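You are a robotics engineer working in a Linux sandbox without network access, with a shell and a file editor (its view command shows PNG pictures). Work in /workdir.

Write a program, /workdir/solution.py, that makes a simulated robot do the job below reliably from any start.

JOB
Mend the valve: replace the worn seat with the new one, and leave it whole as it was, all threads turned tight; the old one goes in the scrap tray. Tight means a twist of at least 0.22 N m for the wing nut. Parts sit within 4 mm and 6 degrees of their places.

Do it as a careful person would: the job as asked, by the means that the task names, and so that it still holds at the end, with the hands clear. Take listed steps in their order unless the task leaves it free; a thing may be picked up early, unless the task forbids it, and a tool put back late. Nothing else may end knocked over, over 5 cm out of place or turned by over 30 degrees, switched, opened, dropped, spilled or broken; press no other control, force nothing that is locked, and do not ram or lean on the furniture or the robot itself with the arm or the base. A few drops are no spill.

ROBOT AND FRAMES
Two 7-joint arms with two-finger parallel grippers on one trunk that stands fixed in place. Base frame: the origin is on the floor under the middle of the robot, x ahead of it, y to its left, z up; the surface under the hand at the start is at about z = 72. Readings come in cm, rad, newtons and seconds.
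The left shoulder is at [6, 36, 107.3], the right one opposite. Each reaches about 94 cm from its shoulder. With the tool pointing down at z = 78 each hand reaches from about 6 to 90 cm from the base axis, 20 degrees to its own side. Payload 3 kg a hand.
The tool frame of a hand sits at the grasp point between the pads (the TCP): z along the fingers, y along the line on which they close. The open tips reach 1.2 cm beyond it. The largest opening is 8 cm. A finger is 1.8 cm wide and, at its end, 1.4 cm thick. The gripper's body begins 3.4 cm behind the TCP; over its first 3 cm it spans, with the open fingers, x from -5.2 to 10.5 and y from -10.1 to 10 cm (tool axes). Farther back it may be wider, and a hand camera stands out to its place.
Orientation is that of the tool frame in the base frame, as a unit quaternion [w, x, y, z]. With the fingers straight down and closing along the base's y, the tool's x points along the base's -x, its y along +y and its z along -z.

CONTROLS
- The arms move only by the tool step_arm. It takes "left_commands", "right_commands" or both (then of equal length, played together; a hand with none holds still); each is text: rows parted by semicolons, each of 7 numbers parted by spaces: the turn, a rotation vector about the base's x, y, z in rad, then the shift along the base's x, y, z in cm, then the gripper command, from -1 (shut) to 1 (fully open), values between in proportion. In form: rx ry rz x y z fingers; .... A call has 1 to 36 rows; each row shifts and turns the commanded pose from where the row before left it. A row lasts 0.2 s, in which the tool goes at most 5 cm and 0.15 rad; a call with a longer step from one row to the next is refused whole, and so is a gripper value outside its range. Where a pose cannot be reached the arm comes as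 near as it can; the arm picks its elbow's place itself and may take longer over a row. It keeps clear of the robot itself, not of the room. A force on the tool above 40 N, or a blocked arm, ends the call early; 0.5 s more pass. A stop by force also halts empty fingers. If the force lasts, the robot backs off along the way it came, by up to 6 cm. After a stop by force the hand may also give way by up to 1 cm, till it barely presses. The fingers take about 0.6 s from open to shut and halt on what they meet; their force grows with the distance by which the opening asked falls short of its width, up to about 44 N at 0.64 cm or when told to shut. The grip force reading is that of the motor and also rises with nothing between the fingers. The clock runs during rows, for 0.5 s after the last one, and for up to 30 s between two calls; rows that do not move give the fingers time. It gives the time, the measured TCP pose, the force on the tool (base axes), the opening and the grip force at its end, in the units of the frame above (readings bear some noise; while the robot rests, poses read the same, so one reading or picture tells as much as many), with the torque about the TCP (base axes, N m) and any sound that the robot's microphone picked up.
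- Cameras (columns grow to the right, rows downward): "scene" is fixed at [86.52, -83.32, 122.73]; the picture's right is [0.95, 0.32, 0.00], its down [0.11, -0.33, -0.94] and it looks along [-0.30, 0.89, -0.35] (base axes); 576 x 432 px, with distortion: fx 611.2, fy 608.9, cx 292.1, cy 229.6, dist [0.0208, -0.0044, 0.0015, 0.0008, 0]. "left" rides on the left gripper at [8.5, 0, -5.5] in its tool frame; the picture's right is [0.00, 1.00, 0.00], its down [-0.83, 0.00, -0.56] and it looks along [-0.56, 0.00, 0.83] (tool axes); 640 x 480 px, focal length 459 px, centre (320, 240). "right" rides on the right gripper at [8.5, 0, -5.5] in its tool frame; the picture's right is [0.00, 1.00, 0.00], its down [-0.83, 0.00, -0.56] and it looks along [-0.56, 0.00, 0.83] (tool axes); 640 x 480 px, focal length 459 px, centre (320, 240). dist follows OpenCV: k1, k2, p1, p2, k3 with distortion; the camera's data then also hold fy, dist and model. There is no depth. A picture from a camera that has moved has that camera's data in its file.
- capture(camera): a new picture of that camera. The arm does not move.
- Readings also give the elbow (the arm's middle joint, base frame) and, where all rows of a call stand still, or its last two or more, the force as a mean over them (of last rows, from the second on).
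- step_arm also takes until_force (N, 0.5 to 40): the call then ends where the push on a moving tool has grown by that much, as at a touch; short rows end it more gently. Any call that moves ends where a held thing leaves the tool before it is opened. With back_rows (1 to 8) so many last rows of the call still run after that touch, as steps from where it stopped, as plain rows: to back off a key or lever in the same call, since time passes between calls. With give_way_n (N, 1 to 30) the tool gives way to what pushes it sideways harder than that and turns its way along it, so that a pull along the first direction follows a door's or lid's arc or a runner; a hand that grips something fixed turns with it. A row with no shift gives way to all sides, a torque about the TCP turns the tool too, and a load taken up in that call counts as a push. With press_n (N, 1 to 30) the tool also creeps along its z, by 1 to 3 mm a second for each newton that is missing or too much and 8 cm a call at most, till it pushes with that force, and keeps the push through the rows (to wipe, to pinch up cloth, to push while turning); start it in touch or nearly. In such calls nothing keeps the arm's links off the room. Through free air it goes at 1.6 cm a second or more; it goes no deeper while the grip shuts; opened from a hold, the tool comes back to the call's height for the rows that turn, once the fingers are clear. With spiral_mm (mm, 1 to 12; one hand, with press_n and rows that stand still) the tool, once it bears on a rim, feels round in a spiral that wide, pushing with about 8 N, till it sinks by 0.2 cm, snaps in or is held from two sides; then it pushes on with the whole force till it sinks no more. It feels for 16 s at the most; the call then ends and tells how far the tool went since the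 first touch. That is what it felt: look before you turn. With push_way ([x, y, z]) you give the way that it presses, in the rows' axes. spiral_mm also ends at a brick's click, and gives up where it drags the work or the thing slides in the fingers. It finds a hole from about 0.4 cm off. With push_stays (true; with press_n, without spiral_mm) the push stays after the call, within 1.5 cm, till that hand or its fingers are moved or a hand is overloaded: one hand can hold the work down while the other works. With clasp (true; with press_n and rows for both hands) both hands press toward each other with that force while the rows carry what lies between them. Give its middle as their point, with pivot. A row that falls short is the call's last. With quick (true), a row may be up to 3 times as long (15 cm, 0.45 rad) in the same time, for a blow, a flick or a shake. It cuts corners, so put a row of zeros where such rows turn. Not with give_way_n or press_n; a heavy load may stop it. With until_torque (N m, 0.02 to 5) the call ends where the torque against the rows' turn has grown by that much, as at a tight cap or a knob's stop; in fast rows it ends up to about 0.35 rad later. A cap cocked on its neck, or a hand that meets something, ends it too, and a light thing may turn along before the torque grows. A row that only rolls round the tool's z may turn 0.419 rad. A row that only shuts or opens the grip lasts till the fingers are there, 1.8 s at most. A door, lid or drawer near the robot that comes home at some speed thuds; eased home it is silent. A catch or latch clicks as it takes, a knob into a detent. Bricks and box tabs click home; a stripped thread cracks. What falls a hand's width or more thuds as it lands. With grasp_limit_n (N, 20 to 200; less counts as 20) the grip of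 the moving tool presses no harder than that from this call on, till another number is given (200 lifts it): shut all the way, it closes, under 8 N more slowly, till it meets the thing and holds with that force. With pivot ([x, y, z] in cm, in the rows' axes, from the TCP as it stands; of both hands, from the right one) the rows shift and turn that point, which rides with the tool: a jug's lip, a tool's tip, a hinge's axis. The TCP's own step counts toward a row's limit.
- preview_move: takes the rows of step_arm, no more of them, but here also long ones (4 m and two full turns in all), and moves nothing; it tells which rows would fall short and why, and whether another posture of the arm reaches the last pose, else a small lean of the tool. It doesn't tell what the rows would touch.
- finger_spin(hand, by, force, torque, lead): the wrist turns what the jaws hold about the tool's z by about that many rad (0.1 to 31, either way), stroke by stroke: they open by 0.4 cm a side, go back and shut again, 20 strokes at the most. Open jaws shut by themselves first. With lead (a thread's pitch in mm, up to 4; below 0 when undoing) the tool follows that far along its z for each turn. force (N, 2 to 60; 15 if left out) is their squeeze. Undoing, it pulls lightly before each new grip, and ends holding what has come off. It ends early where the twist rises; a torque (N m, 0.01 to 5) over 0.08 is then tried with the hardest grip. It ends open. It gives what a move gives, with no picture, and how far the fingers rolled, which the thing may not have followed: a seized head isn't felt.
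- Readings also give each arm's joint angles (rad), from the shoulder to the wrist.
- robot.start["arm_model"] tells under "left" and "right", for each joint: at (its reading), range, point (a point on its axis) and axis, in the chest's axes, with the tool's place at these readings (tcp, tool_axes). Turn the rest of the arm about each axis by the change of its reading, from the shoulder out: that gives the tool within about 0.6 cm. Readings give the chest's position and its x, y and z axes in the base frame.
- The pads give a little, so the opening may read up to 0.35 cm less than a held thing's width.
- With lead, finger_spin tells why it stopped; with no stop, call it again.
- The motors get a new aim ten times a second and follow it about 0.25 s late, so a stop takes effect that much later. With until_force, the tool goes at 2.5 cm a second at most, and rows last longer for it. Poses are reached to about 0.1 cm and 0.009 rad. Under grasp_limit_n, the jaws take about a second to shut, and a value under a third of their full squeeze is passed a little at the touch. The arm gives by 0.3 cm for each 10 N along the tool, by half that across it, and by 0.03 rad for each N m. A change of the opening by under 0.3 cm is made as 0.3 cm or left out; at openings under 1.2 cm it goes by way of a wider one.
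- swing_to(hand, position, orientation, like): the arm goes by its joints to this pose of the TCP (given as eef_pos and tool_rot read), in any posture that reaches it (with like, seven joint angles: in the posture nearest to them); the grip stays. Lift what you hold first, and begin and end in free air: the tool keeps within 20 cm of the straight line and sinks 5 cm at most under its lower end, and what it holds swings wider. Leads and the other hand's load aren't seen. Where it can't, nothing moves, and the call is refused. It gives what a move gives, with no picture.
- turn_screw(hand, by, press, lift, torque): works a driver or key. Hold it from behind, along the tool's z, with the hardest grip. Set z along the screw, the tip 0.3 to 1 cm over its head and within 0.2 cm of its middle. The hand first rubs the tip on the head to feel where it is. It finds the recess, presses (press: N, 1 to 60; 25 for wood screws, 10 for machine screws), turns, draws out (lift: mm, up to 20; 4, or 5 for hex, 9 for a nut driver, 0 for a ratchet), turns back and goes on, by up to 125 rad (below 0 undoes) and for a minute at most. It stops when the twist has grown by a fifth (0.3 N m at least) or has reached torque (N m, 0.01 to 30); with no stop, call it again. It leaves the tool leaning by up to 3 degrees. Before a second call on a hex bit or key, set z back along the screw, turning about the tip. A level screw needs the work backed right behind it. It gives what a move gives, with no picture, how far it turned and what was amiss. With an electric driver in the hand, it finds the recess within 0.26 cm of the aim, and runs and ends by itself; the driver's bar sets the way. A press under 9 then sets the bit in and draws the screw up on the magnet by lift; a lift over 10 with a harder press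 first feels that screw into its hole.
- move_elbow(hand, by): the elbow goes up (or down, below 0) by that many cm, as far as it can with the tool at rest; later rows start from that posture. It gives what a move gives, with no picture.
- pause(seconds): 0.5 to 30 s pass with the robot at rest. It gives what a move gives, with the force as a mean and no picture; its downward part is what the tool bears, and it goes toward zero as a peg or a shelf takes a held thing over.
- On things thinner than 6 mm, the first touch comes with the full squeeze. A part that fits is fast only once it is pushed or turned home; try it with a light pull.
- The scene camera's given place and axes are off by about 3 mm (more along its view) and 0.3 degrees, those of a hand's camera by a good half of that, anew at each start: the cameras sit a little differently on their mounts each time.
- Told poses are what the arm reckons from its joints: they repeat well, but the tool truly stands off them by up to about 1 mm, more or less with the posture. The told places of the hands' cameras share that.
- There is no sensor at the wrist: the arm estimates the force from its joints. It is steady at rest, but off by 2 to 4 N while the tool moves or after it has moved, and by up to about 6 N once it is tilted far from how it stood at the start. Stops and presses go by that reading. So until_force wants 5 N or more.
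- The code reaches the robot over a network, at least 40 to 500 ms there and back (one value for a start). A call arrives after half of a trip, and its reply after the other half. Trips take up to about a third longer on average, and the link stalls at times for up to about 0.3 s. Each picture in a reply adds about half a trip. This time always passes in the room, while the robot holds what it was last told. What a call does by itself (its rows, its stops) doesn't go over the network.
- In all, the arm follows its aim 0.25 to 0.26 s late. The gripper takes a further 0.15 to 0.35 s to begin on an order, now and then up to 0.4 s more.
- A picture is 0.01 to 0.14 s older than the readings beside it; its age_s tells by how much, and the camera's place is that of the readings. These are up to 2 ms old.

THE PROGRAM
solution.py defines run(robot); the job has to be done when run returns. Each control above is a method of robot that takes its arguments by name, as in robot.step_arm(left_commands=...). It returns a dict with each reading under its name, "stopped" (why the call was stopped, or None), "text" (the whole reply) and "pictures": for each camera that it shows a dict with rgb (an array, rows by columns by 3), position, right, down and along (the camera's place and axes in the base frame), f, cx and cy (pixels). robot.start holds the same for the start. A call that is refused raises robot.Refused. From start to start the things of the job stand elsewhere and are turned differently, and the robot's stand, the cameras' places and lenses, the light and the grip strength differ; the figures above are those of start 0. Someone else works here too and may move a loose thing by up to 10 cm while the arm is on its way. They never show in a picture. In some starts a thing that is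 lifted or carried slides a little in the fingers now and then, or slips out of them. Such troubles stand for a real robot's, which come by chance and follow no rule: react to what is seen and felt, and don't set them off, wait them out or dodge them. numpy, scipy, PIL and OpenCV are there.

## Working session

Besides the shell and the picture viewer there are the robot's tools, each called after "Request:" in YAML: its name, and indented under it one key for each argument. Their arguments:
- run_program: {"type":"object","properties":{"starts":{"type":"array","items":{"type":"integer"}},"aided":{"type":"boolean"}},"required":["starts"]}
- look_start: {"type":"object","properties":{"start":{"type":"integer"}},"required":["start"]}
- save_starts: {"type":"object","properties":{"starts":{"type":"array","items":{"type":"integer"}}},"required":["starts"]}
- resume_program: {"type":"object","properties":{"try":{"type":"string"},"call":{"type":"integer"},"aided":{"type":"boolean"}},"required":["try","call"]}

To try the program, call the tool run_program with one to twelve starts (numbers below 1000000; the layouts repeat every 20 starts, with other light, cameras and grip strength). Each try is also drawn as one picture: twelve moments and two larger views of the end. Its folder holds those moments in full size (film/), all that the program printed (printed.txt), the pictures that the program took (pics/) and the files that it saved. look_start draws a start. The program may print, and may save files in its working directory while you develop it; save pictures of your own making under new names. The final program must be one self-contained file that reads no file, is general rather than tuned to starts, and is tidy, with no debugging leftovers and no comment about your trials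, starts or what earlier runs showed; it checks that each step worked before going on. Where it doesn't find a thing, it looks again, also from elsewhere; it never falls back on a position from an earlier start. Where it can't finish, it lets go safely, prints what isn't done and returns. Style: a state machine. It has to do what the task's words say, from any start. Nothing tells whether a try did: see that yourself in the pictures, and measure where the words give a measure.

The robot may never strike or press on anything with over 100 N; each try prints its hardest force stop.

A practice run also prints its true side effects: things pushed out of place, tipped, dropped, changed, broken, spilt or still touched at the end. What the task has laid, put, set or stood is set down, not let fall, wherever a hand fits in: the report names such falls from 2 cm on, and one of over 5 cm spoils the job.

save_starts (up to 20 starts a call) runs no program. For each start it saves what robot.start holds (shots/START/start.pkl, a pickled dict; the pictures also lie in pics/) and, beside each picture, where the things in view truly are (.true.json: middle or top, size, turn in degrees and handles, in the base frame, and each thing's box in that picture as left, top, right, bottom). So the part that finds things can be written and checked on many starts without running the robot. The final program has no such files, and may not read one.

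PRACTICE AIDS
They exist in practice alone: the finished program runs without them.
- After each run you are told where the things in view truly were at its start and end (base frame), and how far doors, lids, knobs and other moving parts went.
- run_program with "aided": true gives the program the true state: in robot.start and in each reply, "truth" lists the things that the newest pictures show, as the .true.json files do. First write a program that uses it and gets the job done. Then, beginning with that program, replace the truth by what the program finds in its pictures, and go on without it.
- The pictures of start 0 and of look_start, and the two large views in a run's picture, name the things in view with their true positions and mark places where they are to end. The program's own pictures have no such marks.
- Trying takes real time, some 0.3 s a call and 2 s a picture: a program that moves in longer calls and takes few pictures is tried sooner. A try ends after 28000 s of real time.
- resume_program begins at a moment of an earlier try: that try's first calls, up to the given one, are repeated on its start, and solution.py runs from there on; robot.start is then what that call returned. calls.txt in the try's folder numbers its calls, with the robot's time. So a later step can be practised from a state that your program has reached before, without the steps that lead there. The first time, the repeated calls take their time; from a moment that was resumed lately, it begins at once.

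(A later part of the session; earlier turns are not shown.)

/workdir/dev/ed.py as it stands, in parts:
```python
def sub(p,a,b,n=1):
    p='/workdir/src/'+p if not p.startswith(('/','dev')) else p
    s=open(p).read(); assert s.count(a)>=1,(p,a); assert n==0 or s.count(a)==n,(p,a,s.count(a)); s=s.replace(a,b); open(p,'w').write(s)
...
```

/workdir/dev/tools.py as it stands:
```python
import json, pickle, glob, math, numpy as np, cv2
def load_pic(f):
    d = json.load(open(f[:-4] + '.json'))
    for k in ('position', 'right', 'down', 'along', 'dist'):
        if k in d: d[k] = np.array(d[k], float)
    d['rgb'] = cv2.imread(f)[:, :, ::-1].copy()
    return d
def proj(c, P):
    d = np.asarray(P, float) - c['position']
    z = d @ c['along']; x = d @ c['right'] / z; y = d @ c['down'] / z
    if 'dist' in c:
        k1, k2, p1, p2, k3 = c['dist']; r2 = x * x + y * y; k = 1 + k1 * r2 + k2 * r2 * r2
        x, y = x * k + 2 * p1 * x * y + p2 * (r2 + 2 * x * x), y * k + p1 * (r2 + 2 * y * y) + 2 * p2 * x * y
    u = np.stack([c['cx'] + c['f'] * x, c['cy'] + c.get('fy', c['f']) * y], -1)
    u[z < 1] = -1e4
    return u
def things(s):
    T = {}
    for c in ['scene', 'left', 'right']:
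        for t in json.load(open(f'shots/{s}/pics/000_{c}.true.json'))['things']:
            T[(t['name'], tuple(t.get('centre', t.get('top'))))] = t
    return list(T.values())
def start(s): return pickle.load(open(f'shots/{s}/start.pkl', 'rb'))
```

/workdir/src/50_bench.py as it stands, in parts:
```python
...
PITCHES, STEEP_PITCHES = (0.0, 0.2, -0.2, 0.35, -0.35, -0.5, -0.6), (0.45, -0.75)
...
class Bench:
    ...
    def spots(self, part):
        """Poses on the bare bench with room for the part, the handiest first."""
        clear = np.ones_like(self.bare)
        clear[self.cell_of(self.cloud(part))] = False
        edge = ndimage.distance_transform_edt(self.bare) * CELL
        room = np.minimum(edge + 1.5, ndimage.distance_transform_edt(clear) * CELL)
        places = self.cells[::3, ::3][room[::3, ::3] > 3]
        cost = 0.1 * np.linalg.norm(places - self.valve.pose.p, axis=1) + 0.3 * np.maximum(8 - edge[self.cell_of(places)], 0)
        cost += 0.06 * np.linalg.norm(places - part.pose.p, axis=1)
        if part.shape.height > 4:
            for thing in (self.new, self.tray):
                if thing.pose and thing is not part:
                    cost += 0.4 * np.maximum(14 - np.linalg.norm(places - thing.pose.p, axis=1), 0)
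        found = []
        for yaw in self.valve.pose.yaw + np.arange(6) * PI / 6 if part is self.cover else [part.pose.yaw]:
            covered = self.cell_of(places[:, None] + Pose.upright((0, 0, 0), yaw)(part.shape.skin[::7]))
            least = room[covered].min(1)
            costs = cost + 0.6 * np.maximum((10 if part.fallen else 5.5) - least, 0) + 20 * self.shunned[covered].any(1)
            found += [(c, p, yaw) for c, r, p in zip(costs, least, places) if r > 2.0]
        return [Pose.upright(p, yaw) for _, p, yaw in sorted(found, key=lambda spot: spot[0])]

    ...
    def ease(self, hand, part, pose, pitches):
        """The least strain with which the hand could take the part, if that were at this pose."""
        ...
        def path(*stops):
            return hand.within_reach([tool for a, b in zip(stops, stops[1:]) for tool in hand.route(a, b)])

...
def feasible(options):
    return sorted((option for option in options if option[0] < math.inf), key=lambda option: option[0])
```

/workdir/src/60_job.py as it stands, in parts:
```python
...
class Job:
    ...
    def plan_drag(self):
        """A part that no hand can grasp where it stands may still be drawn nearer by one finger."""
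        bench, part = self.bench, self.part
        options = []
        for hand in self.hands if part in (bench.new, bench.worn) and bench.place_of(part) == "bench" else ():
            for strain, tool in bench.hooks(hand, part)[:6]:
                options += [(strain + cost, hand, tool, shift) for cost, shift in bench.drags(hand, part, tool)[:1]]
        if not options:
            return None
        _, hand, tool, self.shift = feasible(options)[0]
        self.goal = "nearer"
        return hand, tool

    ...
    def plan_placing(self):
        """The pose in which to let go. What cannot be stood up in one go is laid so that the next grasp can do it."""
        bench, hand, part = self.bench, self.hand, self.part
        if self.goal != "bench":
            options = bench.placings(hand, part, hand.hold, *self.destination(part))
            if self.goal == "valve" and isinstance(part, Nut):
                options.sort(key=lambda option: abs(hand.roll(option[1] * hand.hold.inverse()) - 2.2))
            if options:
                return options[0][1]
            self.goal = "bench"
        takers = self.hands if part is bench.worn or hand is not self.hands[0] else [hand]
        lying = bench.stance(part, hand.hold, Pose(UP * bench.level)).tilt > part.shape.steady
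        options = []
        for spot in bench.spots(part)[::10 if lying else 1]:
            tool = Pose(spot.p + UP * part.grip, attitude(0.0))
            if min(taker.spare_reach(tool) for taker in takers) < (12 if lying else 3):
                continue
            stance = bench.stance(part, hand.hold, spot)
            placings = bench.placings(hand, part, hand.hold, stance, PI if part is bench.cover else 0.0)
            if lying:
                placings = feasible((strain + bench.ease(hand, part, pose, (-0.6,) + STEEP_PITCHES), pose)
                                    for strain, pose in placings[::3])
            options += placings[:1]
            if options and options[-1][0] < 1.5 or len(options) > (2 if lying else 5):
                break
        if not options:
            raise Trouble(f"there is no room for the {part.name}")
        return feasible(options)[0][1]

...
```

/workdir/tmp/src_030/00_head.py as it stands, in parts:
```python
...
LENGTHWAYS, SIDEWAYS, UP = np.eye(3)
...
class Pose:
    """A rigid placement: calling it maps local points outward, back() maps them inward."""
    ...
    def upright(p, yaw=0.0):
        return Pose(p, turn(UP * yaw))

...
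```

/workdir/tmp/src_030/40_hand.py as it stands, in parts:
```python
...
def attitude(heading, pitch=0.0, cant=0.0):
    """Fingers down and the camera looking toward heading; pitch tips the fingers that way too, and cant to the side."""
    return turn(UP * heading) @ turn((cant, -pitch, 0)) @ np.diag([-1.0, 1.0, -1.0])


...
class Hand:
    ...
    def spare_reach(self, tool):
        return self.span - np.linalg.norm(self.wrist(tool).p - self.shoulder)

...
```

```bash
cd /workdir; cat dev/replay.py dev/res.py dev/trace.py; ls tmp | head -50; ls runs | tail -20
```

```text
"""offline replay of a try's replies"""
import sys, glob, pickle, os; sys.path.insert(0,'dev')
from tools import *
exec(''.join(open(f).read() for f in sorted(glob.glob('src/*.py'))))
class Replay:
    class Refused(Exception): pass
    def __init__(s, run):
        s.d='runs/%s/'%run; L=pickle.load(open(s.d+'log.pkl','rb')); s.log=L['log']; s.states=L['states']; s.n=0
        s.start=dict(L['start']); s.start['pictures']={c:load_pic(s.d+'pics/000_%s.png'%c) for c in ('scene','left','right') if os.path.exists(s.d+'pics/000_%s.png'%c)}
        files=[f for f in sorted(glob.glob(s.d+'pics/*.png')) if '/000_' not in f]
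        caps=[i for i,l in enumerate(s.log) if l[0]=='capture']
        s.pic=dict(zip(caps,files))
    def __getattr__(s,name):
        def call(**kw):
            n,k,r=s.log[s.n]; assert n==name,(s.n,n,name); r=dict(r)
            if n=='capture': r['pictures']={k['camera']:load_pic(s.pic[s.n])}
            s.n+=1; return r
        return call
def state_job(R, call):
    """job as at the last choose before the call"""
    j=Job(R); d=R.states[max(k for k in R.states if k<=call)]; b=j.bench
    P=lambda p: Pose(p[0],np.array(p[1])) if p else None
    for t in [b.valve,b.tray,b.leaflet]+b.parts:
        for k,v in d['things'][t.name].items(): setattr(t,k,P(v) if k in ('pose','last_seen') else v)
    by={h.side:h for h in j.hands}; j.hands=[by[x[0]] for x in d['hands']]
    for h,x in zip(j.hands,d['hands']): h.calibration,h.aim,h.opening=P(x[1]),P(x[2]),x[3]
    j.hand=by[d['hand']]; b.bare=np.unpackbits(np.array(d['bare'],np.uint8))[:CELLS*CELLS].reshape(CELLS,CELLS).astype(bool)
    return j
def shot_at(R, j, call):
    """the picture of that call (1-based)"""
    R.n=call-1; h=[h for h in j.hands if h.side==R.log[R.n][1]['camera']][0]; h._read([l[2] for l in R.log[:R.n] if h.side+'_eef_pos' in l[2]][-1]); return h.look()
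def overlay(shot, bodies, out):
    im=np.ascontiguousarray(shot.image.astype(np.uint8)[:,:,::-1])
    for s,p in bodies:
        for q in shot.outline(s,p)[1]: cv2.circle(im,tuple((q*16).astype(int)),14,(0,255,0),-1,cv2.LINE_AA,4)
    if out: cv2.imwrite(out,im)
    return im
import pickle,sys
d=pickle.load(open('runs/%s/log.pkl'%sys.argv[1],'rb'))['states']
c=max(k for k in d if k<=int(sys.argv[2])); print('resume at',c,file=sys.stderr); print('RESUME=%r'%d[c])


# ===== development tracing (not part of the final program)
import time, traceback, pickle, os
_F = open('trace.txt', 'w')
_print = print
def print(*a, **k):
    k.pop('flush', None); _print(*[str(x).replace(', ', ',') for x in a], file=_F, flush=True, **k)
    if str(a[0]).startswith(('Not done', 'The valve', 'cpu', 'Traceback')): _print(*a, '[c%d]' % _T['calls'], **k)
_T = dict(n=0, clock=0.0, calls=0, log=[], truth=None, job=None)
def _r(v, d=2): return np.round(np.asarray(v, float), d).tolist()
def _save(shot, bodies, tag, others=()):
    _T['n'] += 1
    px = np.vstack([shot.outline(s, p, others)[1] for s, p in bodies] + [np.zeros((0, 2))])
    im = np.ascontiguousarray(shot.image.astype(np.uint8)[:, :, ::-1])
    for p in px: cv2.circle(im, tuple((p * 16).astype(int)), 14, (0, 255, 0), -1, cv2.LINE_AA, 4)
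    cv2.putText(im, tag, (4, 40), 0, 0.6, (0, 0, 0), 3); cv2.putText(im, tag, (4, 40), 0, 0.6, (0, 255, 255), 1)
    cv2.imwrite('ov%03d_c%d.jpg' % (_T['n'], _T['calls']), im)
class _Proxy:
    def __init__(s, robot): s._r = robot; s.start = robot.start; s.Refused = robot.Refused
    def __getattr__(s, name):
        f = getattr(s._r, name)
        def call(**kw):
            _T['calls'] += 1
            r = f(**kw)
            _T['clock'] = r.get('clock', _T['clock'])
            if r.get('truth'): _T['truth'] = r['truth']
            _T['log'].append((name, kw, {k: v for k, v in r.items() if k != 'pictures'}))
            extra = [l for l in r['text'].split('\n') if not l.startswith(('stops so far', 'left_', 'right_', 'chest', 'clock', 'right joints', 'left joints')) and 'changed by as much' not in l]
            if extra and name != 'capture': print('      !', _T['calls'], extra)
            return r
        return call
_play = Hand.play
def _tplay(s, path, openings=None, **u):
    try:
        st = _play(s, path, openings, **u)
    finally:
        print('      c%d t%.0f %s n%d %s p%s err%s roll%.2f w%.2f F%s M%.2f' % (_T['calls'], _T['clock'], s.side[0], len(path), ''.join('%s%g' % (k[6], v) for k, v in u.items()), _r(s.pose.p), _r(s.pose.p - s.aim.p), s.roll(s.pose), s.width, [int(round(x)) for x in [l[2] for l in _T['log'] if s.side + '_ft_force' in l[2]][-1][s.side + '_ft_force']], s.twist), end='')
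        ja = [l[2] for l in _T['log'] if s.side + '_joint angles' in l[2]][-1][s.side + '_joint angles']
        if s.pose.R[2, 2] > -0.9: print(' pitch%.2f joints%s j7roll%.2f' % (math.asin(-s.pose.R[2, 0]), _r(ja, 1), ja[6] - s.roll_middle), end='')
        print(' STOP' if _T['log'] and _T['log'][-1][2].get('stopped') else '')
    return st
Hand.play = _tplay
def _tp(p): return '%s yaw%.0f tilt%.1f' % (_r(p.p), math.degrees(p.yaw), math.degrees(p.tilt)) if p else None
def _truth(name):
    key = {'worn seat': 'worn', 'new seat': 'new seat', 'cover': 'cover', 'stem guide': 'guide', 'scrap tray': 'scrap tray'}.get(name, 'nut' if 'nut' in name else name)
    return [(t['centre'], t['yaw'], t['tilt']) for t in _T['truth'] or [] if key in t['name'] and 'centre' in t] or ''
_sight = Job.sight
def _tsight(s, thing, shot, *a, **k):
    f = _sight(s, thing, shot, *a, **k)
    print('    sight c%d %s %.2f %s d%s' % (_T['calls'], thing.name, f.score, _tp(f.pose), _r(f.pose.p - thing.pose.p) if thing.pose else ''), _truth(thing.name))
    _save(shot, [(thing.shape, f.pose)], 'sight %s %.2f' % (thing.name, f.score), s.bench.bodies(thing)); return f
Job.sight = _tsight
_hold = Job.check_hold
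def _thold(s, shot):
    h = s.hand.hold; r = _hold(s, shot); n = s.hand.hold; f = judge([shot], s.part.shape, s.part.pose, s.bench.bodies(s.part))
    print('    hold c%d %s %.2f %s d%s rot%s' % (_T['calls'], s.part.name, f.score, _r(n.p), _r(n.p - h.p), _r(np.degrees(rotvec(n.R @ h.R.T)), 1)), _truth(s.part.name))
    _save(shot, [(s.part.shape, s.part.pose)], 'hold %s %.2f' % (s.part.name, f.score)); return r
Job.check_hold = _thold
_search = search
def search(shots, shape, *a, **k):
    seen = []
    def it():
        for x in shots: seen.append(x); yield x
    f = _search(it(), shape, *a, **k)
    print('    search c%d %d shots %.2f %s' % (_T['calls'], len(seen), f.score, _tp(f.pose)))
    if f.pose and seen: _save(seen[-1], [(shape, f.pose)], 'search %.2f' % f.score)
    return f
_cal = Job.calibrate
def _tcal(s, *a):
    r = _cal(s, *a); c = s.hands[0].calibration
    print('    calibrate %.2f %s cal %s %s' % (r, _tp(s.bench.valve.pose), _r(c.p), _r(rotvec(c.R), 4))); return r
Job.calibrate = _tcal
_cl = Bench.clutter
def _tcl(s, *a):
    r = _cl(s, *a); print('    clutter', r.sum()); return r
Bench.clutter = _tcl
_bare = Bench.map_bare
def _tbare(s, shots):
    _bare(s, shots); print('    leaflet', _tp(s.leaflet.pose))
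    ims = [sample(x.image, x.project(s.cells))[:, :, ::-1] for x in shots] + [np.dstack([s.bare * 255] * 3)] * 2
    cv2.imwrite('bare.jpg', cv2.resize(np.hstack(ims[:5]).astype(np.uint8), None, fx=2, fy=2))
Bench.map_bare = _tbare
def _trun(s):
    state = s.find_valve
    while state:
        print('== c%d t%.0f %s %s %s' % (_T['calls'], _T['clock'], state.__name__, s.part.name if s.part else '', s.goal or ''), flush=True)
        if state.__name__ == 'choose':
            r = s.robot; s.robot = None
            for h in s.hands: h.robot = None
            keep = getattr(s, 'close_shots', None); s.close_shots = None
            try: _T.setdefault('states', {})[_T['calls']] = _dump(s)
            finally:
                s.robot = r; s.close_shots = keep
                for h in s.hands: h.robot = r
        if state.__name__ in STOP_AT or STOP_IF and STOP_IF(s, state): return
        try: state = state()
        except (Trouble, s.robot.Refused) as trouble: state = s.take_stock(trouble)
def _dump(s):
    P = lambda p: (p.p.tolist(), p.R.tolist()) if p else None
    b = s.bench
    return dict(things={t.name: dict(pose=P(t.pose), last_seen=P(t.last_seen), **{k: getattr(t, k) for k in ('place', 'travel', 'twist', 'stage', 'dropped', 'last_seen') if k != 'last_seen' if hasattr(t, k)}) for t in [b.valve, b.tray, b.leaflet] + b.parts},
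                hands=[(h.side, P(h.calibration), P(h.aim), h.opening) for h in s.hands], hand=s.hand.side, felt=s.felt_height, bare=np.packbits(b.bare).tolist(), cells=b.cells[[0, 0, -1], [0, -1, 0]].tolist())
_sides = Job.tell_sides
def tell_sides(s):
    p = s.part; r = _sides(s); o = s.bench.bodies(p)
    sc = [best_of(refine(_T['two'], shape, pose, ASKEW, o, reaches=FAR) for pose in turns_of(shape, p.pose, 0.4)).score for shape in p.shapes]
    print('Sides: %s up %.2f down %.2f' % (p.name, *sc), _truth(p.name))
    for x in _T['two']: _save(x, [], 'sides')
    return r
Job.tell_sides = tell_sides
_size = Job.size_up
def size_up(s):
    r = _size(s); p = s.part
    print('Found: %s %s%s %s uvz%s cpu%.0f' % (p.name, p.place, ' FLIPPED' * p.flipped, _tp(p.pose), _r(s.bench.valve.pose.back(p.pose.p), 1), time.process_time() - _T['t0']), _r(p.shape.middle(p.pose), 1), _truth(p.name))
    return r
Job.size_up = size_up
STOP_AT, STOP_IF = (), None
def run(robot):
    t = time.process_time()
    job = _T['job'] = Job(_Proxy(robot))
    try:
        if RESUME: _resume(job)
        _trun(job)
    except Exception: traceback.print_exc(); print(traceback.format_exc())
    print('cpu %.0f s, clock %.0f, calls %d, troubles %d' % (time.process_time() - t, _T['clock'], _T['calls'], sum(job.troubles.values())))
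    pickle.dump(dict(log=_T['log'], states=_T.get('states'), start={k: v for k, v in robot.start.items() if k != 'pictures'}), open('log.pkl', 'wb'))
RESUME, MISS = None, ()
def _resume(s):
    P = lambda p: Pose(p[0], np.array(p[1])) if p else None
    b = s.bench; d = RESUME
    for t in [b.valve, b.tray, b.leaflet] + b.parts:
        for k, v in d['things'][t.name].items(): setattr(t, k, P(v) if k in ('pose', 'last_seen') else v)
    by = {h.side: h for h in s.hands}; s.hands = [by[x[0]] for x in d['hands']]
    for h, x in zip(s.hands, d['hands']): h.calibration, h.aim, h.opening = P(x[1]), P(x[2]), x[3]
    s.hand = by[d['hand']]; s.felt_height = True
    b.bare = np.unpackbits(np.array(d['bare'], np.uint8))[:CELLS * CELLS].reshape(CELLS, CELLS).astype(bool)
    s.find_valve = s.choose
    for name in MISS: [p for p in b.parts if p.name == name][0].miss()

# ---- made slips
DROPS = None   # dict(p=chance for each first carry, seed=..., parts=names or None, rows=(a, b))
_follow = Hand.follow
def _dfollow(s, path, opening=None):
    if DROPS and s.part and len(path) > 4:
        job = _T['job']; key = (s.part.name, job.goal, s.part in _T.setdefault('out', set()) and job.goal == 'bench')
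        rng = _T.setdefault('rng', np.random.default_rng(DROPS['seed'] + int(abs(job.robot.start['right_eef_pos'][0]) * 100 + job.robot.start['pictures']['scene']['f'] * 100)))
        if key[:2] not in _T.setdefault('seen', set()):
            _T['seen'].add(key[:2])
            if rng.random() < DROPS['p'] and any(n in s.part.name for n in DROPS.get('parts') or ['']) and job.goal in DROPS.get('goals', [job.goal]):
                lo, hi = DROPS.get('rows', (0, 9)); k = int(rng.integers(lo, hi + 1))
                k = min(k, len(path) - 1) if k >= 0 else max(len(path) + k, 0)
                print('Made slip: %s to %s at row %d of %d, foot %s' % (s.part.name, job.goal, k, len(path), _r(job.bench.valve.pose.back((path[k] * s.hold).p), 1)))
                p = (path + [path[-1]] * 3)[:k + 3]
                s.play(p, [0.0] * k + [s.part.width + 0.9] * 3)
                s.play([s.aim] * 3, [0.0] * 3)
    return _follow(s, path, opening)
Hand.follow = _dfollow
_seek = Job.seek
def seek(s):
    _T['t0'] = time.process_time(); r = _seek(s); p = s.part
    if p.pose:
        for x in _T['two']: _save(x, [(p.shape, p.pose)], 'seek %s %.2f' % (p.name, judge(_T['two'], p.shape, p.pose, s.bench.bodies(p)).score))
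        print('    seek score %.2f' % judge(_T['two'], p.shape, p.pose, s.bench.bodies(p)).score)
    return r
Job.seek = seek
_two = Job.two_views
def _ttwo(s, *a):
    _T['two'] = _two(s, *a); return _T['two']
Job.two_views = _ttwo
a.png
a.txt
b.png
b.txt
c1.py
cl.py
d35.py
d37.py
d46.py
e1.py
e20.py
e21.py
e22.py
e23.py
e24.py
e25.py
e26.py
elb.py
exp.py
flip.py
l7.py
l7b.py
m.jpg
m.png
m3.txt
m7.txt
map7.py
n1.jpg
n1.py
n2.py
scene0.png
scene12.png
scene18.png
scene6.png
src_015
src_016
src_019
src_021
src_024
src_030
t1.py
t2.py
t3.py
t4.py
up.py
up2.py
032_start54
033_start49
034_start44
035_start32
035_start33
035_start34
035_start35
035_start36
035_start37
035_start38
035_start39
035_start42
035_start46
035_start47
035_start48
036_start35
037_start37
038_start46
039_start37
040_start48
```

```bash
cd /workdir; cat src/10_shape.py src/30_vision.py
```

```text
# ------------------------------------------------------------------------------------ shapes

GREY, ORANGE, RED, BLUE, ANY = range(5)


class Shape:
    """Solids (upright tubes and convex blocks) that hide things, edges that show, and painted skin points.

    period is the turn about z after which it looks the same, 0 if it is round; cue is its telltale paint;
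    tumbles are the ways in which it comes to rest when it topples, each a tilt and a turn about its own z.
    """

    SKIN = 0.04

    def __init__(self, gap, period=0.0, cue=GREY, tumbles=()):
        self.gap, self.period, self.cue, self.paint, self.tumbles = gap, period, cue, cue, tumbles
        self.tubes, self.blocks = [], []
        self.points, self.tangents, self.facings, self.skin = np.zeros((4, 0, 3))
        self.bulges, self.paints = np.zeros(0), np.zeros(0, int)

    @property
    def radius(self):
        return np.hypot(*self.skin[:, :2].T).max()

    @property
    def height(self):
        return self.skin[:, 2].max()

    @property
    def steady(self):
        """A lean from which it surely rocks back onto its foot."""
        return 0.77 * math.atan2(np.hypot(*self.skin[self.skin[:, 2] < 0.05, :2].T).max(), self.skin[:, 2].mean())

    def middle(self, pose):
        return pose((0, 0, self.height / 2))

    def lowest(self, pose):
        return pose(self.skin)[:, 2].min()

    def resting(self, R, point):
        """The pose, so turned, whose middle is over the point and whose lowest part is on the point's level."""
        pose = Pose(point, R)
        return pose.shifted(point - vec(*self.middle(pose)[:2], self.lowest(pose)))

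    def _edge(self, points, tangents, bulge=0.0, facing=(0, 0, 0)):
        """With a bulge, the edge is the limb of a rod about the points; with facing, of a quarter rod."""
        for b in (bulge, -bulge) if bulge else (0.0,):
            self.points = np.vstack([self.points, points])
            self.tangents = np.vstack([self.tangents, tangents])
            self.facings = np.vstack([self.facings, np.tile(unit(vec(*facing)), (len(points), 1))])
            self.bulges = np.append(self.bulges, np.full(len(points), b))

    def _coat(self, points):
        self.skin = np.vstack([self.skin, points])
        self.paints = np.append(self.paints, np.full(len(points), self.paint))

    def _between(self, a, b):
        return np.linspace(a, b, math.ceil(np.max(np.linalg.norm(np.atleast_2d(b - a), axis=1)) / (2.5 * self.gap)) + 1)

    def line(self, a, b, bulge=0.0, facing=(0, 0, 0)):
        a, b = vec(*a), vec(*b)
        n = max(1, round(np.linalg.norm(b - a) / self.gap))
        self._edge(a + np.outer((np.arange(n) + 0.5) / n, b - a), np.tile(unit(b - a), (n, 1)), bulge, facing)

    def circle(self, r, z, x=0.0, y=0.0):
        out = ring(max(12, round(2 * PI * r / self.gap)))
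        self._edge(r * out + (x, y, z), np.cross(UP, out))

    def tube(self, r, z0, z1, bore=0.0, x=0.0, limbs=True):
        self.tubes.append((x, bore, r, z0, z1))
        if limbs:
            self.line((x, 0, z0), (x, 0, z1), r)
        out = ring(max(6, round(2.5 * r / self.gap)))
        for z in self._between(z0, z1):
            self._coat(r * out + (x, 0, z))
        for z in (z0, z1):
            self._coat((r + bore) / 2 * out + (x, 0, z))

    def prism(self, corners, through, edges=None):
        """A convex face swept along a vector; edges names the face's sides that show."""
        corners, through = np.array(corners, float), vec(*through)
        ends = np.roll(corners, -1, 0)
        normals = unit(np.cross(ends - corners, through))
        normals *= np.sign(np.sum(normals * (corners - corners.mean(0)), 1))[:, None]
        normals = np.vstack([normals, -unit(through), unit(through)])
        self.blocks.append((normals, np.sum(normals * np.vstack([corners, corners[0], corners[0] + through]), 1)))
        for i in range(len(corners)) if edges is None else edges:
            self.line(corners[i], ends[i])
            self.line(corners[i] + through, ends[i] + through)
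        rim = np.vstack([self._between(a, b)[:-1] for a, b in zip(corners, ends)])
        self._coat(np.vstack(self._between(rim, rim + through)))
        if len(corners) == 4:
            self._coat(np.vstack(self._between(self._between(*corners[:2]), self._between(*corners[:1:-1]))) + through)

    def box(self, x, y, z, edges=None):
        self.prism([(x[0], y[0], z[0]), (x[1], y[0], z[0]), (x[1], y[1], z[0]), (x[0], y[1], z[0])],
                   (0, 0, z[1] - z[0]), edges)

    def slab(self, x, y, z0, z1, r):
        """A plate of these half sizes whose edges are rounded by r."""
        self.box((0.3 * r - x, x - 0.3 * r), (0.3 * r - y, y - 0.3 * r), (z0 + 0.3 * r, z1 - 0.3 * r), ())
        for z, up in ((z0 + r, -1), (z1 - r, 1)):
            for s in (-1, 1):
                self.line((0.5 - x, s * (y - r), z), (x - 0.5, s * (y - r), z), r, (0, s, up))
                self.line((s * (x - r), 0.5 - y, z), (s * (x - r), y - 0.5, z), r, (s, 0, up))

    def stack(self, other, z):
        """Take in another shape, standing at this height."""
        self.tubes += [(x, bore, r, z0 + z, z1 + z) for x, bore, r, z0, z1 in other.tubes]
        self.blocks += [(normals, offsets + normals[:, 2] * z) for normals, offsets in other.blocks]
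        for name in ("points", "skin", "tangents", "facings", "bulges", "paints"):
            more = getattr(other, name) + UP * z if name in ("points", "skin") else getattr(other, name)
            setattr(self, name, np.concatenate([getattr(self, name), more]))

    def hides(self, points, eye):
        """Which points have a solid of this shape between them and the eye."""
        ray = eye - points
        ray[np.abs(ray) < 1e-9] = 1e-9
        hidden = np.zeros(len(points), bool)
        for normals, offsets in self.blocks:
            rate = ray @ normals.T
            t = (offsets - self.SKIN - points @ normals.T) / np.where(np.abs(rate) < 1e-9, 1e-9, rate)
            enter = np.where(rate <= -1e-9, t, 0).max(1).clip(0)
            hidden |= enter < np.where(rate > -1e-9, t, 1).min(1)
        flat = np.sum(ray[:, :2] ** 2, 1)
        for x, bore, r, z0, z1 in self.tubes:
            rel = points[:, :2] - (x, 0)
            mid = -np.sum(rel * ray[:, :2], 1) / flat
            miss = np.sum(rel ** 2, 1) - mid ** 2 * flat
            half = np.sqrt(np.maximum((r - self.SKIN) ** 2 - miss, 0) / flat)
            ta, tb = (z0 + self.SKIN - points[:, 2]) / ray[:, 2], (z1 - self.SKIN - points[:, 2]) / ray[:, 2]
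            enter = np.maximum(np.minimum(ta, tb), mid - half).clip(0)
            leave = np.minimum(np.minimum(np.maximum(ta, tb), mid + half), 1)
            hit = enter < leave
            if bore:
                half = np.sqrt(np.maximum((bore + self.SKIN) ** 2 - miss, 0) / flat)
                hit &= (enter < mid - half) | (leave > mid + half)
            hidden |= hit
        return hidden

    def outline(self, eye):
        """The edge points that can be seen from the eye, and their tangents. Foreshortened edges are thinned out."""
        side = np.cross(self.tangents, eye - self.points)
        sine = (self.bulges / np.maximum(np.linalg.norm(side, axis=1), 1e-6)).clip(-1, 1)[:, None]
        out = self.bulges[:, None] * (np.sqrt(1 - sine ** 2) * unit(side) + sine * np.cross(unit(side), self.tangents))
        points = self.points + out
        shown = np.sum((unit(out) - 0.7 * self.facings) * self.facings, 1) >= 0
        shown &= np.linalg.norm(side, axis=1) > np.linalg.norm(eye - points, axis=1) * (0.618 * np.arange(len(side)) % 0.8)
        shown &= ~self.hides(points, eye)
        return points[shown], self.tangents[shown]


# ------------------------------------------------------------------------------------ vision

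CAMERA_DOUBT = vec(0.2, 0.2, 0.3, 0.004, 0.004, 0.004)
ON_BENCH = vec(0.4, 0.4, 0.05, 0.0, 0.0, 0.15)
ON_VALVE = vec(0.2, 0.2, 0.04, 0.03, 0.03, 0.05)
IN_FINGERS = vec(0.3, 0.1, 0.3, 0.04, 0.12, 0.2)
ASKEW = vec(0.5, 0.5, 0.5, 0.2, 0.2, 0.2)
FAR = (10, 10, 7, 7, 5, 5, 3, 2, 2)


def sample(image, px):
    """Image values at pixel positions of any array shape."""
    flat = np.asarray(px, np.float32).reshape(-1, 2)
    padded = np.zeros((len(flat) // 1000 + 1, 1000, 2), np.float32)
    padded.reshape(-1, 2)[:len(flat)] = flat
    values = cv2.remap(image, padded, None, cv2.INTER_LINEAR, borderMode=cv2.BORDER_REPLICATE)
    return values.reshape((-1,) + image.shape[2:])[:len(flat)].reshape(px.shape[:-1] + image.shape[2:])


def paint_maps(image):
    """How much each pixel looks like each paint, once the picture's colour cast is taken out."""
    image = image + 6
    some = image[::6, ::6].reshape(-1, 3)
    pale = some.min(1) / some.max(1)
    white = np.median(unit(some[pale >= np.median(pale)]), 0)
    hue, strength, _ = cv2.split(cv2.cvtColor((image / white).astype(np.float32), cv2.COLOR_RGB2HSV))
    maps = [np.clip((0.55 - strength) / 0.2, 0, 1)]
    for middle, span, least in ((38, 19, 0.35), (358, 18, 0.2), (215, 28, 0.3)):
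        maps.append(np.clip((strength - least) / 0.15, 0, 1) * (np.abs(wrap(hue - middle, 360)) < span))
    return np.dstack(maps).astype(np.float32)


class Shot:
    """One picture with its camera. A hand camera's told place is corrected by the hand's calibration."""

    def __init__(self, picture, hand=None):
        self.told = Pose(picture["position"], Rotation.from_matrix(
            np.column_stack([picture["right"], picture["down"], picture["along"]])).as_matrix())
        self.focal = vec(picture["f"], picture.get("fy", picture["f"]))
        self.centre = vec(picture["cx"], picture["cy"]) - 0.5
        self.dist = picture.get("dist")
        self.hand = hand
        self.fingers = [(finger_shape(hand.width), hand.pose)] if hand else []
        self.image = cv2.GaussianBlur(np.asarray(picture["rgb"], np.float32), (0, 0), 0.8)
        self.size = vec(*self.image.shape[1::-1])
        self.paints = paint_maps(self.image)
        self.gain = 1 / (cv2.GaussianBlur(self.image.mean(2), (0, 0), 4) + 0.3 * self.image.mean())
        gx, gy = (cv2.Sobel(self.image, cv2.CV_32F, *d) / 8 * self.gain[..., None] for d in ((1, 0), (0, 1)))
        self.tensor = np.dstack([(gx * gx - gy * gy).mean(2), (2 * gx * gy).mean(2), (gx * gx + gy * gy).mean(2)])
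        self.faint = max(0.012, 3.0 * math.sqrt(np.quantile(self.tensor[::4, ::4, 2], 0.35)))

    @property
    def camera(self):
        return self.told * self.hand.calibration if self.hand else self.told

    def project(self, points):
        q = self.camera.back(points)
        xy = q[..., :2] / np.maximum(q[..., 2:], 1e-3)
        if self.dist is not None:
            r2 = np.minimum(np.sum(xy ** 2, -1, keepdims=True), 2.0)
            xy = xy * (1 + self.dist[0] * r2 + self.dist[1] * r2 ** 2)
        return np.clip(self.centre + self.focal * xy, -1e4, 1e4)

    def on_plane(self, px, z):
        """Where the rays of these pixels meet the level z."""
        camera = self.camera
        xy = (np.asarray(px, float) - self.centre) / self.focal
        ray = np.concatenate([xy, np.ones(xy.shape[:-1] + (1,))], -1) @ camera.R.T
        return camera.p + ray * ((z - camera.p[2]) / np.minimum(ray[..., 2:], -1e-3))

    def inside(self, px, margin=4):
        return np.all((px > margin) & (px < self.size - 1 - margin), -1)

    def sees(self, points, others=()):
        """Which points lie in the picture with neither the fingers nor the other (shape, pose) pairs in front."""
        shown = self.inside(self.project(points))
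        eye = self.camera.p
        for shape, pose in list(others) + self.fingers:
            if shown.any():
                shown[shown] = ~shape.hides(pose.back(points[shown]), pose.back(eye))
        return shown

    def outline(self, shape, pose, others=()):
        """The edge points in view, their pixels, their normals there, and the share of the outline that they are."""
        points, tangents = shape.outline(pose.back(self.camera.p))
        points, tangents = pose(points), tangents @ pose.R.T
        shown = self.sees(points, others)
        points, px = points[shown], self.project(points[shown])
        normals = unit(self.project(points + 0.01 * tangents[shown]) - px)[:, ::-1] * (1, -1)
        return points, px, normals, shown.sum() / max(len(shown), 1)

    def without(self, bodies):
        """Blot out the edges that these (shape, pose) pairs account for."""
        known = np.zeros(self.tensor.shape[:2], np.uint8)
        for shape, pose in bodies:
            points, px, normals, _ = self.outline(shape, pose, bodies)
            halves = 0.6 * shape.gap * self.focal[0] / self.camera.back(points)[:, 2:] * normals[:, ::-1] * (1, -1)
            cv2.polylines(known, np.rint(np.stack([px - halves, px + halves], 1)).astype(np.int32), False, 1, 4)
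        self.tensor[known > 0] = 0
        return self

    def skin(self, shape, pose, others=()):
        """Some skin points in view whose paint is known, and that paint."""
        chosen = np.flatnonzero(shape.paints != ANY)
        chosen = chosen[::len(chosen) // 200 + 1]
        points = pose(shape.skin[chosen])
        shown = self.sees(points, [(shape, pose)] + list(others))
        return points[shown], shape.paints[chosen[shown]]

    def agreement(self, px, normals, tensor=None):
        """0 to 1 for each pixel: how clearly an edge with that normal runs there."""
        t = sample(self.tensor if tensor is None else tensor, px)
        nx, ny = normals[..., 0], normals[..., 1]
        match = np.clip((t[..., 0] * (nx * nx - ny * ny) + t[..., 1] * 2 * nx * ny) / (t[..., 2] + 1e-9), 0, 1)
        return match * match * match * t[..., 2] / (t[..., 2] + self.faint ** 2)

    def likeness(self, points, paints):
        """0 to 1: how well the colours at these points agree with the paint that agrees least."""
        seen = sample(self.paints, self.project(points))
        shares = [seen[..., paints == p, p].mean(-1) for p in np.unique(paints) if np.sum(paints == p) > 3]
        return np.clip(np.min(shares, 0) / 0.55, 0.1, 1) if shares else np.ones(points.shape[:-2])

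    def nearest_edges(self, px, normals, reach):
        """Offset along each normal to the likeliest edge within reach, and a weight for it."""
        steps = np.arange(-reach - 1, reach + 1.01, 0.5)
        line = px[:, None] + steps[:, None] * normals[:, None]
        beside = (normals[:, ::-1] * (1.2, -1.2))[:, None]
        profile = sum(sample(self.image, line + k * beside) for k in (-1, 0, 1)) / 3
        slope = np.sqrt(np.mean((profile[:, 2:] - profile[:, :-2]) ** 2, -1)) * sample(self.gain, px)[:, None]
        before, here, after = slope[:, :-2], slope[:, 1:-1], slope[:, 2:]
        steps = steps[2:-2]
        merit = np.sqrt(here) * np.exp(-0.9 * (steps / reach) ** 2) * ((here >= before) & (here > after))
        best = np.arange(len(px)), merit.argmax(1)
        before, here, after = before[best], here[best], after[best]
        offset = steps[best[1]] + 0.25 * np.clip((after - before) / np.maximum(2 * here - before - after, 1e-9), -1, 1)
        return offset, (merit[best] > 0) * here ** 2 / (here ** 2 + (2 * self.faint) ** 2)


class Fit:
    """A pose, and how well the pictures bear it out (0 to 1)."""

    def __init__(self, pose=None, score=0.0):
        self.pose, self.score = pose, score


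def best_of(fits):
    return max(fits, key=lambda fit: fit.score, default=Fit())


def buried(shape, pose, others):
    """Whether much of the shape would be inside the other bodies."""
    points = pose(shape.skin[::len(shape.skin) // 60 + 1])
    return np.any([other.hides(at.back(points), at.back(points + 0.001)) for other, at in others], 0).mean() > 0.4


def judge(shots, shape, pose, others=()):
    if buried(shape, pose, others):
        return Fit(pose)
    total = count = in_view = 0.0
    for shot in shots:
        _, px, normals, share = shot.outline(shape, pose, others)
        marks = np.max([shot.agreement(px + k * normals, normals) for k in (-0.7, 0, 0.7)], 0)
        total += marks.sum() * shot.likeness(*shot.skin(shape, pose, others))
        count += len(px)
        in_view += share
    return Fit(pose, total / (count + 5) * min(1.0, in_view / 0.4))


def refine(shots, shape, pose, spread, others=(), axes=np.eye(3), about=None, reaches=(5, 3, 2, 2), hand=None):
    """Fit the pose of a shape to the edges in the shots.

    spread is the doubt in shift and turn along the given axes. With a hand, the mounting
    error of its camera is fitted along with the pose.
    """
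    about = pose.back(pose.p if about is None else about)
    spread = np.maximum(np.concatenate([spread, CAMERA_DOUBT * (hand is not None)]), 1e-6)
    total = np.zeros(12)
    if hand:
        total[6:] = np.concatenate([hand.calibration.p, rotvec(hand.calibration.R)])
    for reach in reaches:
        centre = pose(about)
        rows, offsets, weights = [], [], []
        for shot in shots:
            points, px, normals, _ = shot.outline(shape, pose, others)
            offset, weight = shot.nearest_edges(px, normals, reach)
            camera = shot.camera
            q = camera.back(points)
            n = normals * shot.focal / q[:, 2:]
            local = np.column_stack([n, -np.sum(n * q[:, :2], 1) / q[:, 2]])
            pull = local @ camera.R.T
            rows.append(np.hstack([pull @ axes, np.cross(points - centre, pull) @ axes, -local, -np.cross(q, local)]))
            offsets.append(offset)
            weights.append(weight)
        rows, offsets, weights = np.vstack(rows), np.concatenate(offsets), np.concatenate(weights)
        step = np.zeros(12)
        for scale in (reach / 2, reach / 3, reach / 4, reach / 4):
            w = 0.15 * weights / (1 + ((offsets - rows @ step) / scale) ** 2)
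            step = np.linalg.solve(rows.T @ (rows * w[:, None]) + np.diag(spread ** -2),
                                   rows.T @ (w * offsets) - total / spread ** 2)
        total += step
        pose = pose.turned(axes @ step[3:6], centre).shifted(axes @ step[:3])
        if hand:
            hand.calibration = hand.calibration * Pose(step[6:9], turn(step[9:]))
    return judge(shots, shape, pose, others)


def grid(step, *spans):
    """Shifts that fill the room from minus to plus each of the spans."""
    shifts = np.zeros((1, 3))
    for span in spans:
        shares = np.linspace(-1, 1, 2 * max(1, round(np.linalg.norm(span) / step)) + 1)
        shifts = (shifts[:, None] + np.outer(shares, span)).reshape(-1, 3)
    return shifts


def square(step, half):
    return grid(step, vec(half, 0, 0), vec(0, half, 0))


def sweep(shots, shape, poses, shifts, step, others=(), keep=3):
    """The few best of these poses, each tried at all the shifts: first by a few edge points, then by many."""
    blurs = [0.45 * step * shot.focal[0] / np.linalg.norm(poses[0].p - shot.camera.p) for shot in shots]
    tensors = [cv2.GaussianBlur(shot.tensor, (0, 0), min(blur, 6.0)) for shot, blur in zip(shots, blurs)]
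    fits = []
    for pose in poses:
        outlines = [shot.outline(shape, pose, others) for shot in shots]
        share = min(outline[3] for outline in outlines)
        if share < 0.15:
            continue
        left = shifts
        for count, survivors in ((16, min(len(shifts) // 20, 1500)), (120, 40))[len(shifts) * len(poses) < 100000:]:
            marks = np.zeros(len(left))
            for shot, tensor, (points, _, normals, _) in zip(shots, tensors, outlines):
                every = len(points) // count + 1
                px = shot.project(points[::every] + left[:, None])
                marks += (shot.agreement(px, normals[::every], tensor) * shot.inside(px, 1)).mean(1)
            top = np.argsort(-marks)[:survivors]
            left, marks = left[top], marks[top] * min(1.0, share / 0.4)
        skin, paints = shots[0].skin(shape, pose, others)
        marks *= shots[0].likeness(skin + left[:, None], paints)
        for _ in range(2):
            best = marks.argmax()
            fits.append(Fit(pose.shifted(left[best]), marks[best]))
            marks[np.linalg.norm(left - left[best], axis=1) < 2 * step] = 0
    return [fit.pose for fit in sorted(fits, key=lambda fit: -fit.score)[:keep]]


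def turns_of(shape, pose, step):
    """The pose turned about the vertical, in steps that move the shape's rim by about twice so much."""
    period, radius = (shape.period, shape.radius) if pose.tilt < 0.2 else (2 * PI, max(shape.radius, shape.height / 2))
    count = max(1, round(period * radius / (2 * step)))
    return [pose.turned(UP * k * period / count, shape.middle(pose)) for k in range(count)]


def toppled(shape, point, step):
    """All the poses in which the shape may lie at this point."""
    slants = [turn((tilt, 0, 0)) @ turn(UP * roll) for tilt, roll in shape.tumbles]
    return [pose for R in slants for pose in turns_of(shape, shape.resting(R, point), step)]


def clues(shot, shape, near, within, others, most):
    """Places on the level of near where the picture shows the shape's paint or, if it is grey, any edges."""
    mask = shot.tensor[..., 2] > (2 * shot.faint) ** 2 if shape.cue == GREY else shot.paints[..., shape.cue] > 0.5
    px = np.argwhere(mask[::2, ::2])[:, ::-1] * 2
    px = px[shot.sees(shot.on_plane(px, near[2]), others)]
    points = shot.on_plane(px, near[2] + shape.skin[shape.paints == shape.cue, 2].mean())
    points = points[np.hypot(*(points - near)[:, :2].T) < within]
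    for _ in range(most):
        if len(points) < 12:
            return
        some = points[::len(points) // 300 + 1]
        close = np.linalg.norm(some[:, None] - some, axis=2) < 1.3 * shape.radius
        middle = some[close[close.sum(1).argmax()]].mean(0)
        yield vec(*middle[:2], near[2])
        points = points[np.linalg.norm(points - middle, axis=1) > 1.2 * shape.radius]


def search(shots, shape, near, within, others=(), enough=0.55, fallen=False):
    """The best fit of a shape that stands, or has fallen over, on the level of near and within so much of it."""
    step = 0.15 + 0.035 * shape.radius
    shifts = square(step, 1.0 + 0.6 * shape.radius + 1.5 * fallen)
    best = Fit()
    for shot in shots:
        for place in clues(shot, shape, near, within, others, 10 if shape.cue == GREY else 4):
            poses = toppled(shape, place, step) if fallen else turns_of(shape, Pose(place), step)
            for pose in sweep([shot], shape, poses, shifts, step, others):
                fit = refine([shot], shape, pose, ASKEW * (1, 1, 0.1, 1, 1, 1) if fallen else ON_BENCH, others)
                fit.score *= min(1.0, 0.15 + shot.outline(shape, fit.pose, others)[3])
                best = best_of([best, fit])
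            if best.score > enough:
                return best
    return best


def search_heap(shots, shape, near, height, others, enough):
    """The best fit, in pictures from several sides, of a shape that rests anyhow up to so high over near."""
    step = 0.24 + 0.015 * shape.radius
    shifts = grid(step, vec(5.5, 0, 0), vec(0, 5.5, 0), UP * height / 2)
    upright = turns_of(shape, near.shifted(UP * height / 2), step)
    upright = [pose for pose in upright if abs(wrap(pose.yaw - near.yaw, PI)) * shape.radius < 4]
    leaning = [[pose.turned(out * min(0.25, 0.85 / shape.radius) * k, pose.p) for pose in upright for out in ring(2 + 4 * k)]
               for k in (1, 2)]
    best = Fit()
    for poses in (upright, leaning[0], toppled(shape, upright[0].p, step), leaning[1]):
        if poses and best.score < enough:
            best = best_of([best] + [refine(shots, shape, pose, ASKEW, others, reaches=FAR)
                                     for pose in sweep(shots, shape, poses, shifts, step, keep=8)])
    return best


def search_propped(shots, shape, near, others):
    """The best fit, in pictures from several sides, of a shape that rests on the level of near at any slant."""
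    step = 0.24 + 0.015 * shape.radius
    slopes = np.arange(0, 1.3, 2.8 * step / shape.radius) if shape.period == PI else [0.0]
    rolls = np.arange(-PI * (shape.period == PI), PI, 2.4 * step / max(shape.skin[:, 1].max(), shape.height / 2))
    slants = [shape.resting(turn((0, slope, 0)) @ turn((roll, 0, 0)), near) for slope in slopes for roll in rolls]
    poses = [pose for slant in slants if 0.2 < slant.tilt < 2.0 or shape.radius < 4 for pose in turns_of(shape, slant, step)]
    return best_of(refine(shots, shape, pose, ASKEW, others, reaches=FAR)
                   for pose in sweep(shots, shape, poses, square(step, 6 + 0.4 * shape.radius), step, keep=30))


def search_leaflet(shots, shape, near, others):
    """The best fit of the leaflet, whose foot is one of the long straight edges on the bench."""
    feet = []
    for shot in shots:
        lines = cv2.createLineSegmentDetector().detect(shot.image.mean(2).astype(np.uint8))[0]
        for px in [] if lines is None else lines.reshape(-1, 2, 2):
            a, b = shot.on_plane(px, near[2])
            if apart(a, b) > 5 and apart(*px) > 50 and apart((a + b) / 2, near) < 42:
                feet.append((apart(*px), shot, a, b))
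    fits = []
    for _, shot, a, b in sorted(feet, key=lambda foot: -foot[0])[:40]:
        along = unit(b - a) * np.sign(np.cross(b - a, a - near)[2])
        if abs(np.cross(along, a - near)[2]) > 5:
            poses = [Pose.upright((a + b) / 2 + k * along, bearing(along)) for k in (-16, -8, 0, 8, 16)]
            for pose in sweep([shot], shape, poses, grid(0.4, 4 * along, 0.4 * np.cross(UP, along)), 0.4, others, keep=1):
                fits.append(refine([shot], shape, pose, ON_BENCH, others, reaches=(5, 3)))
    fits.sort(key=lambda fit: -fit.score)
    return best_of(refine(shots, shape, fit.pose, ON_BENCH, others) for fit in fits[:6])
```

```bash
cd /workdir; cp -r src tmp/src_040; cat > tmp/e30.py <<'EOF'
import sys; sys.path.insert(0,'dev')
from ed import *
sub('src/50_bench.py','''        """Poses on the bare bench with room for the part, the handiest first."""''','''        """Poses on the bare bench with room for the part, each with its cost, the handiest first."""''')
sub('src/50_bench.py','''        return [Pose.upright(p, yaw) for _, p, yaw in sorted(found, key=lambda spot: spot[0])]''','''        return ((c, Pose.upright(p, yaw)) for c, p, yaw in feasible(found))''')
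sub('src/60_job.py','''        options = []
        for spot in bench.spots(part)[::10 if lying else 1]:
            tool = Pose(spot.p + UP * part.grip, attitude(0.0))
            if min(taker.spare_reach(tool) for taker in takers) < (12 if lying else 3):
                continue
            stance''','''        spots = ((cost, spot) for cost, spot in bench.spots(part) if (12 if lying else 3) < min(
            taker.spare_reach(Pose(spot.p + UP * part.grip, attitude(0.0))) for taker in takers))
        options = []
        for cost, spot in itertools.islice(spots, 0, None, 6 if lying else 1):
            stance''')
sub('src/60_job.py','''feasible((strain + bench.ease(hand, part, pose, (-0.6,) + STEEP_PITCHES), pose)''','''feasible((cost + strain + bench.ease(hand, part, pose, (-0.6,) + STEEP_PITCHES), pose)''')
sub('src/60_job.py','''len(options) > (2 if lying else 5)''','''len(options) > (3 if lying else 5)''')
EOF
python3 tmp/e30.py; grep -n "spots(" dev/*.py; ./build.sh "$(python3 dev/res.py 035_start37 189)" "STOP_IF=lambda s,st: st.__name__=='locate' and s.part.name=='worn seat'"; grep -n "turn_over" runs/0[3-4]*/trace.txt | head -20
```

```text
2289 solution.py
runs/031_start56/trace.txt:199:== c150 t352 turn_over stem guide bench
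runs/032_start54/trace.txt:39:== c26 t392 turn_over cover bench
runs/035_start42/trace.txt:200:== c152 t431 turn_over cover bench
runs/035_start42/trace.txt:248:== c184 t512 turn_over cover benchTraceback (most recent call last):
  File "/workdir/tmp/e30.py", line 3, in <module>
    sub('src/50_bench.py','''        """Poses on the bare bench with room for the part, the handiest first."""''','''        """Poses on the bare bench with room for the part, each with its cost, the handiest first."""''')
    ~~~^^^^^^^^^^^^^^^^^^^^^^^^^^^^^^^^^^^^^^^^^^^^^^^^^^^^^^^^^^^^^^^^^^^^^^^^^^^^^^^^^^^^^^^^^^^^^^^^^^^^^^^^^^^^^^^^^^^^^^^^^^^^^^^^^^^^^^^^^^^^^^^^^^^^^^^^^^^^^^^^^^^^^^^^^^^^^^^^^^^^^^^^^^^^^^^^^^^^^^^^^^^^^^^^^^^^^^^
  File "/workdir/dev/ed.py", line 3, in sub
    s=open(p).read(); assert s.count(a)>=1,(p,a); assert n==0 or s.count(a)==n,(p,a,s.count(a)); s=s.replace(a,b); open(p,'w').write(s)
      ~~~~^^^
FileNotFoundError: [Errno 2] No such file or directory: '/workdir/src/src/50_bench.py'
resume at 189
```

Request:
resume_program:
  try: "035_start37"
  call: 189

```text
start 37: the program ran to its end; ended at 465 s after 31 calls; force stops 0; side effects: none; picture: runs/041_start37/film.png
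truly, at the start (base frame, cm): new seat middle [55.6, -9.1, 72.8], turned 51.0 degrees; valve barrel middle [67.1, -7.7, 79.0], turned -45.0 degrees; stem guide middle [67.1, -7.7, 82.0], turned -45.0 degrees; outlet cover middle [67.1, -7.7, 84.9], turned -45.0 degrees; wing nut middle [62.4, -3.0, 84.3], turned -45.0 degrees; wing nut middle [71.8, -12.4, 84.3], turned -45.0 degrees; scrap top [44.6, 4.3, 72.4], turned -34.0 degrees; leaflet middle [75.0, 13.5, 85.3], turned -41.0 degrees; scrap tray middle [44.6, 4.3, 73.2], turned -34.0 degrees
truly, at the end (base frame, cm): new seat middle [50.1, -6.8, 72.8], turned -36.0 degrees; valve poppet middle [54.6, -25.6, 75.2], turned -16.0 degrees; valve barrel middle [43.5, -10.8, 74.5], turned -49.0 degrees; stem guide middle [53.8, -11.6, 73.0], turned -30.0 degrees; outlet cover middle [68.9, -30.1, 74.6], turned -15.0 degrees; wing nut middle [56.2, -19.3, 73.2], turned -3.0 degrees; worn seat middle [67.1, -7.7, 77.3], turned -45.0 degrees; scrap top [44.6, 4.3, 72.4], turned -34.0 degrees; scrap tray middle [44.6, 4.3, 73.2], turned -34.0 degrees; leaflet middle [75.0, 13.5, 85.3], turned -41.0 degrees
cpu 15 s, clock 464, calls 31, troubles 0 [c31]
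```

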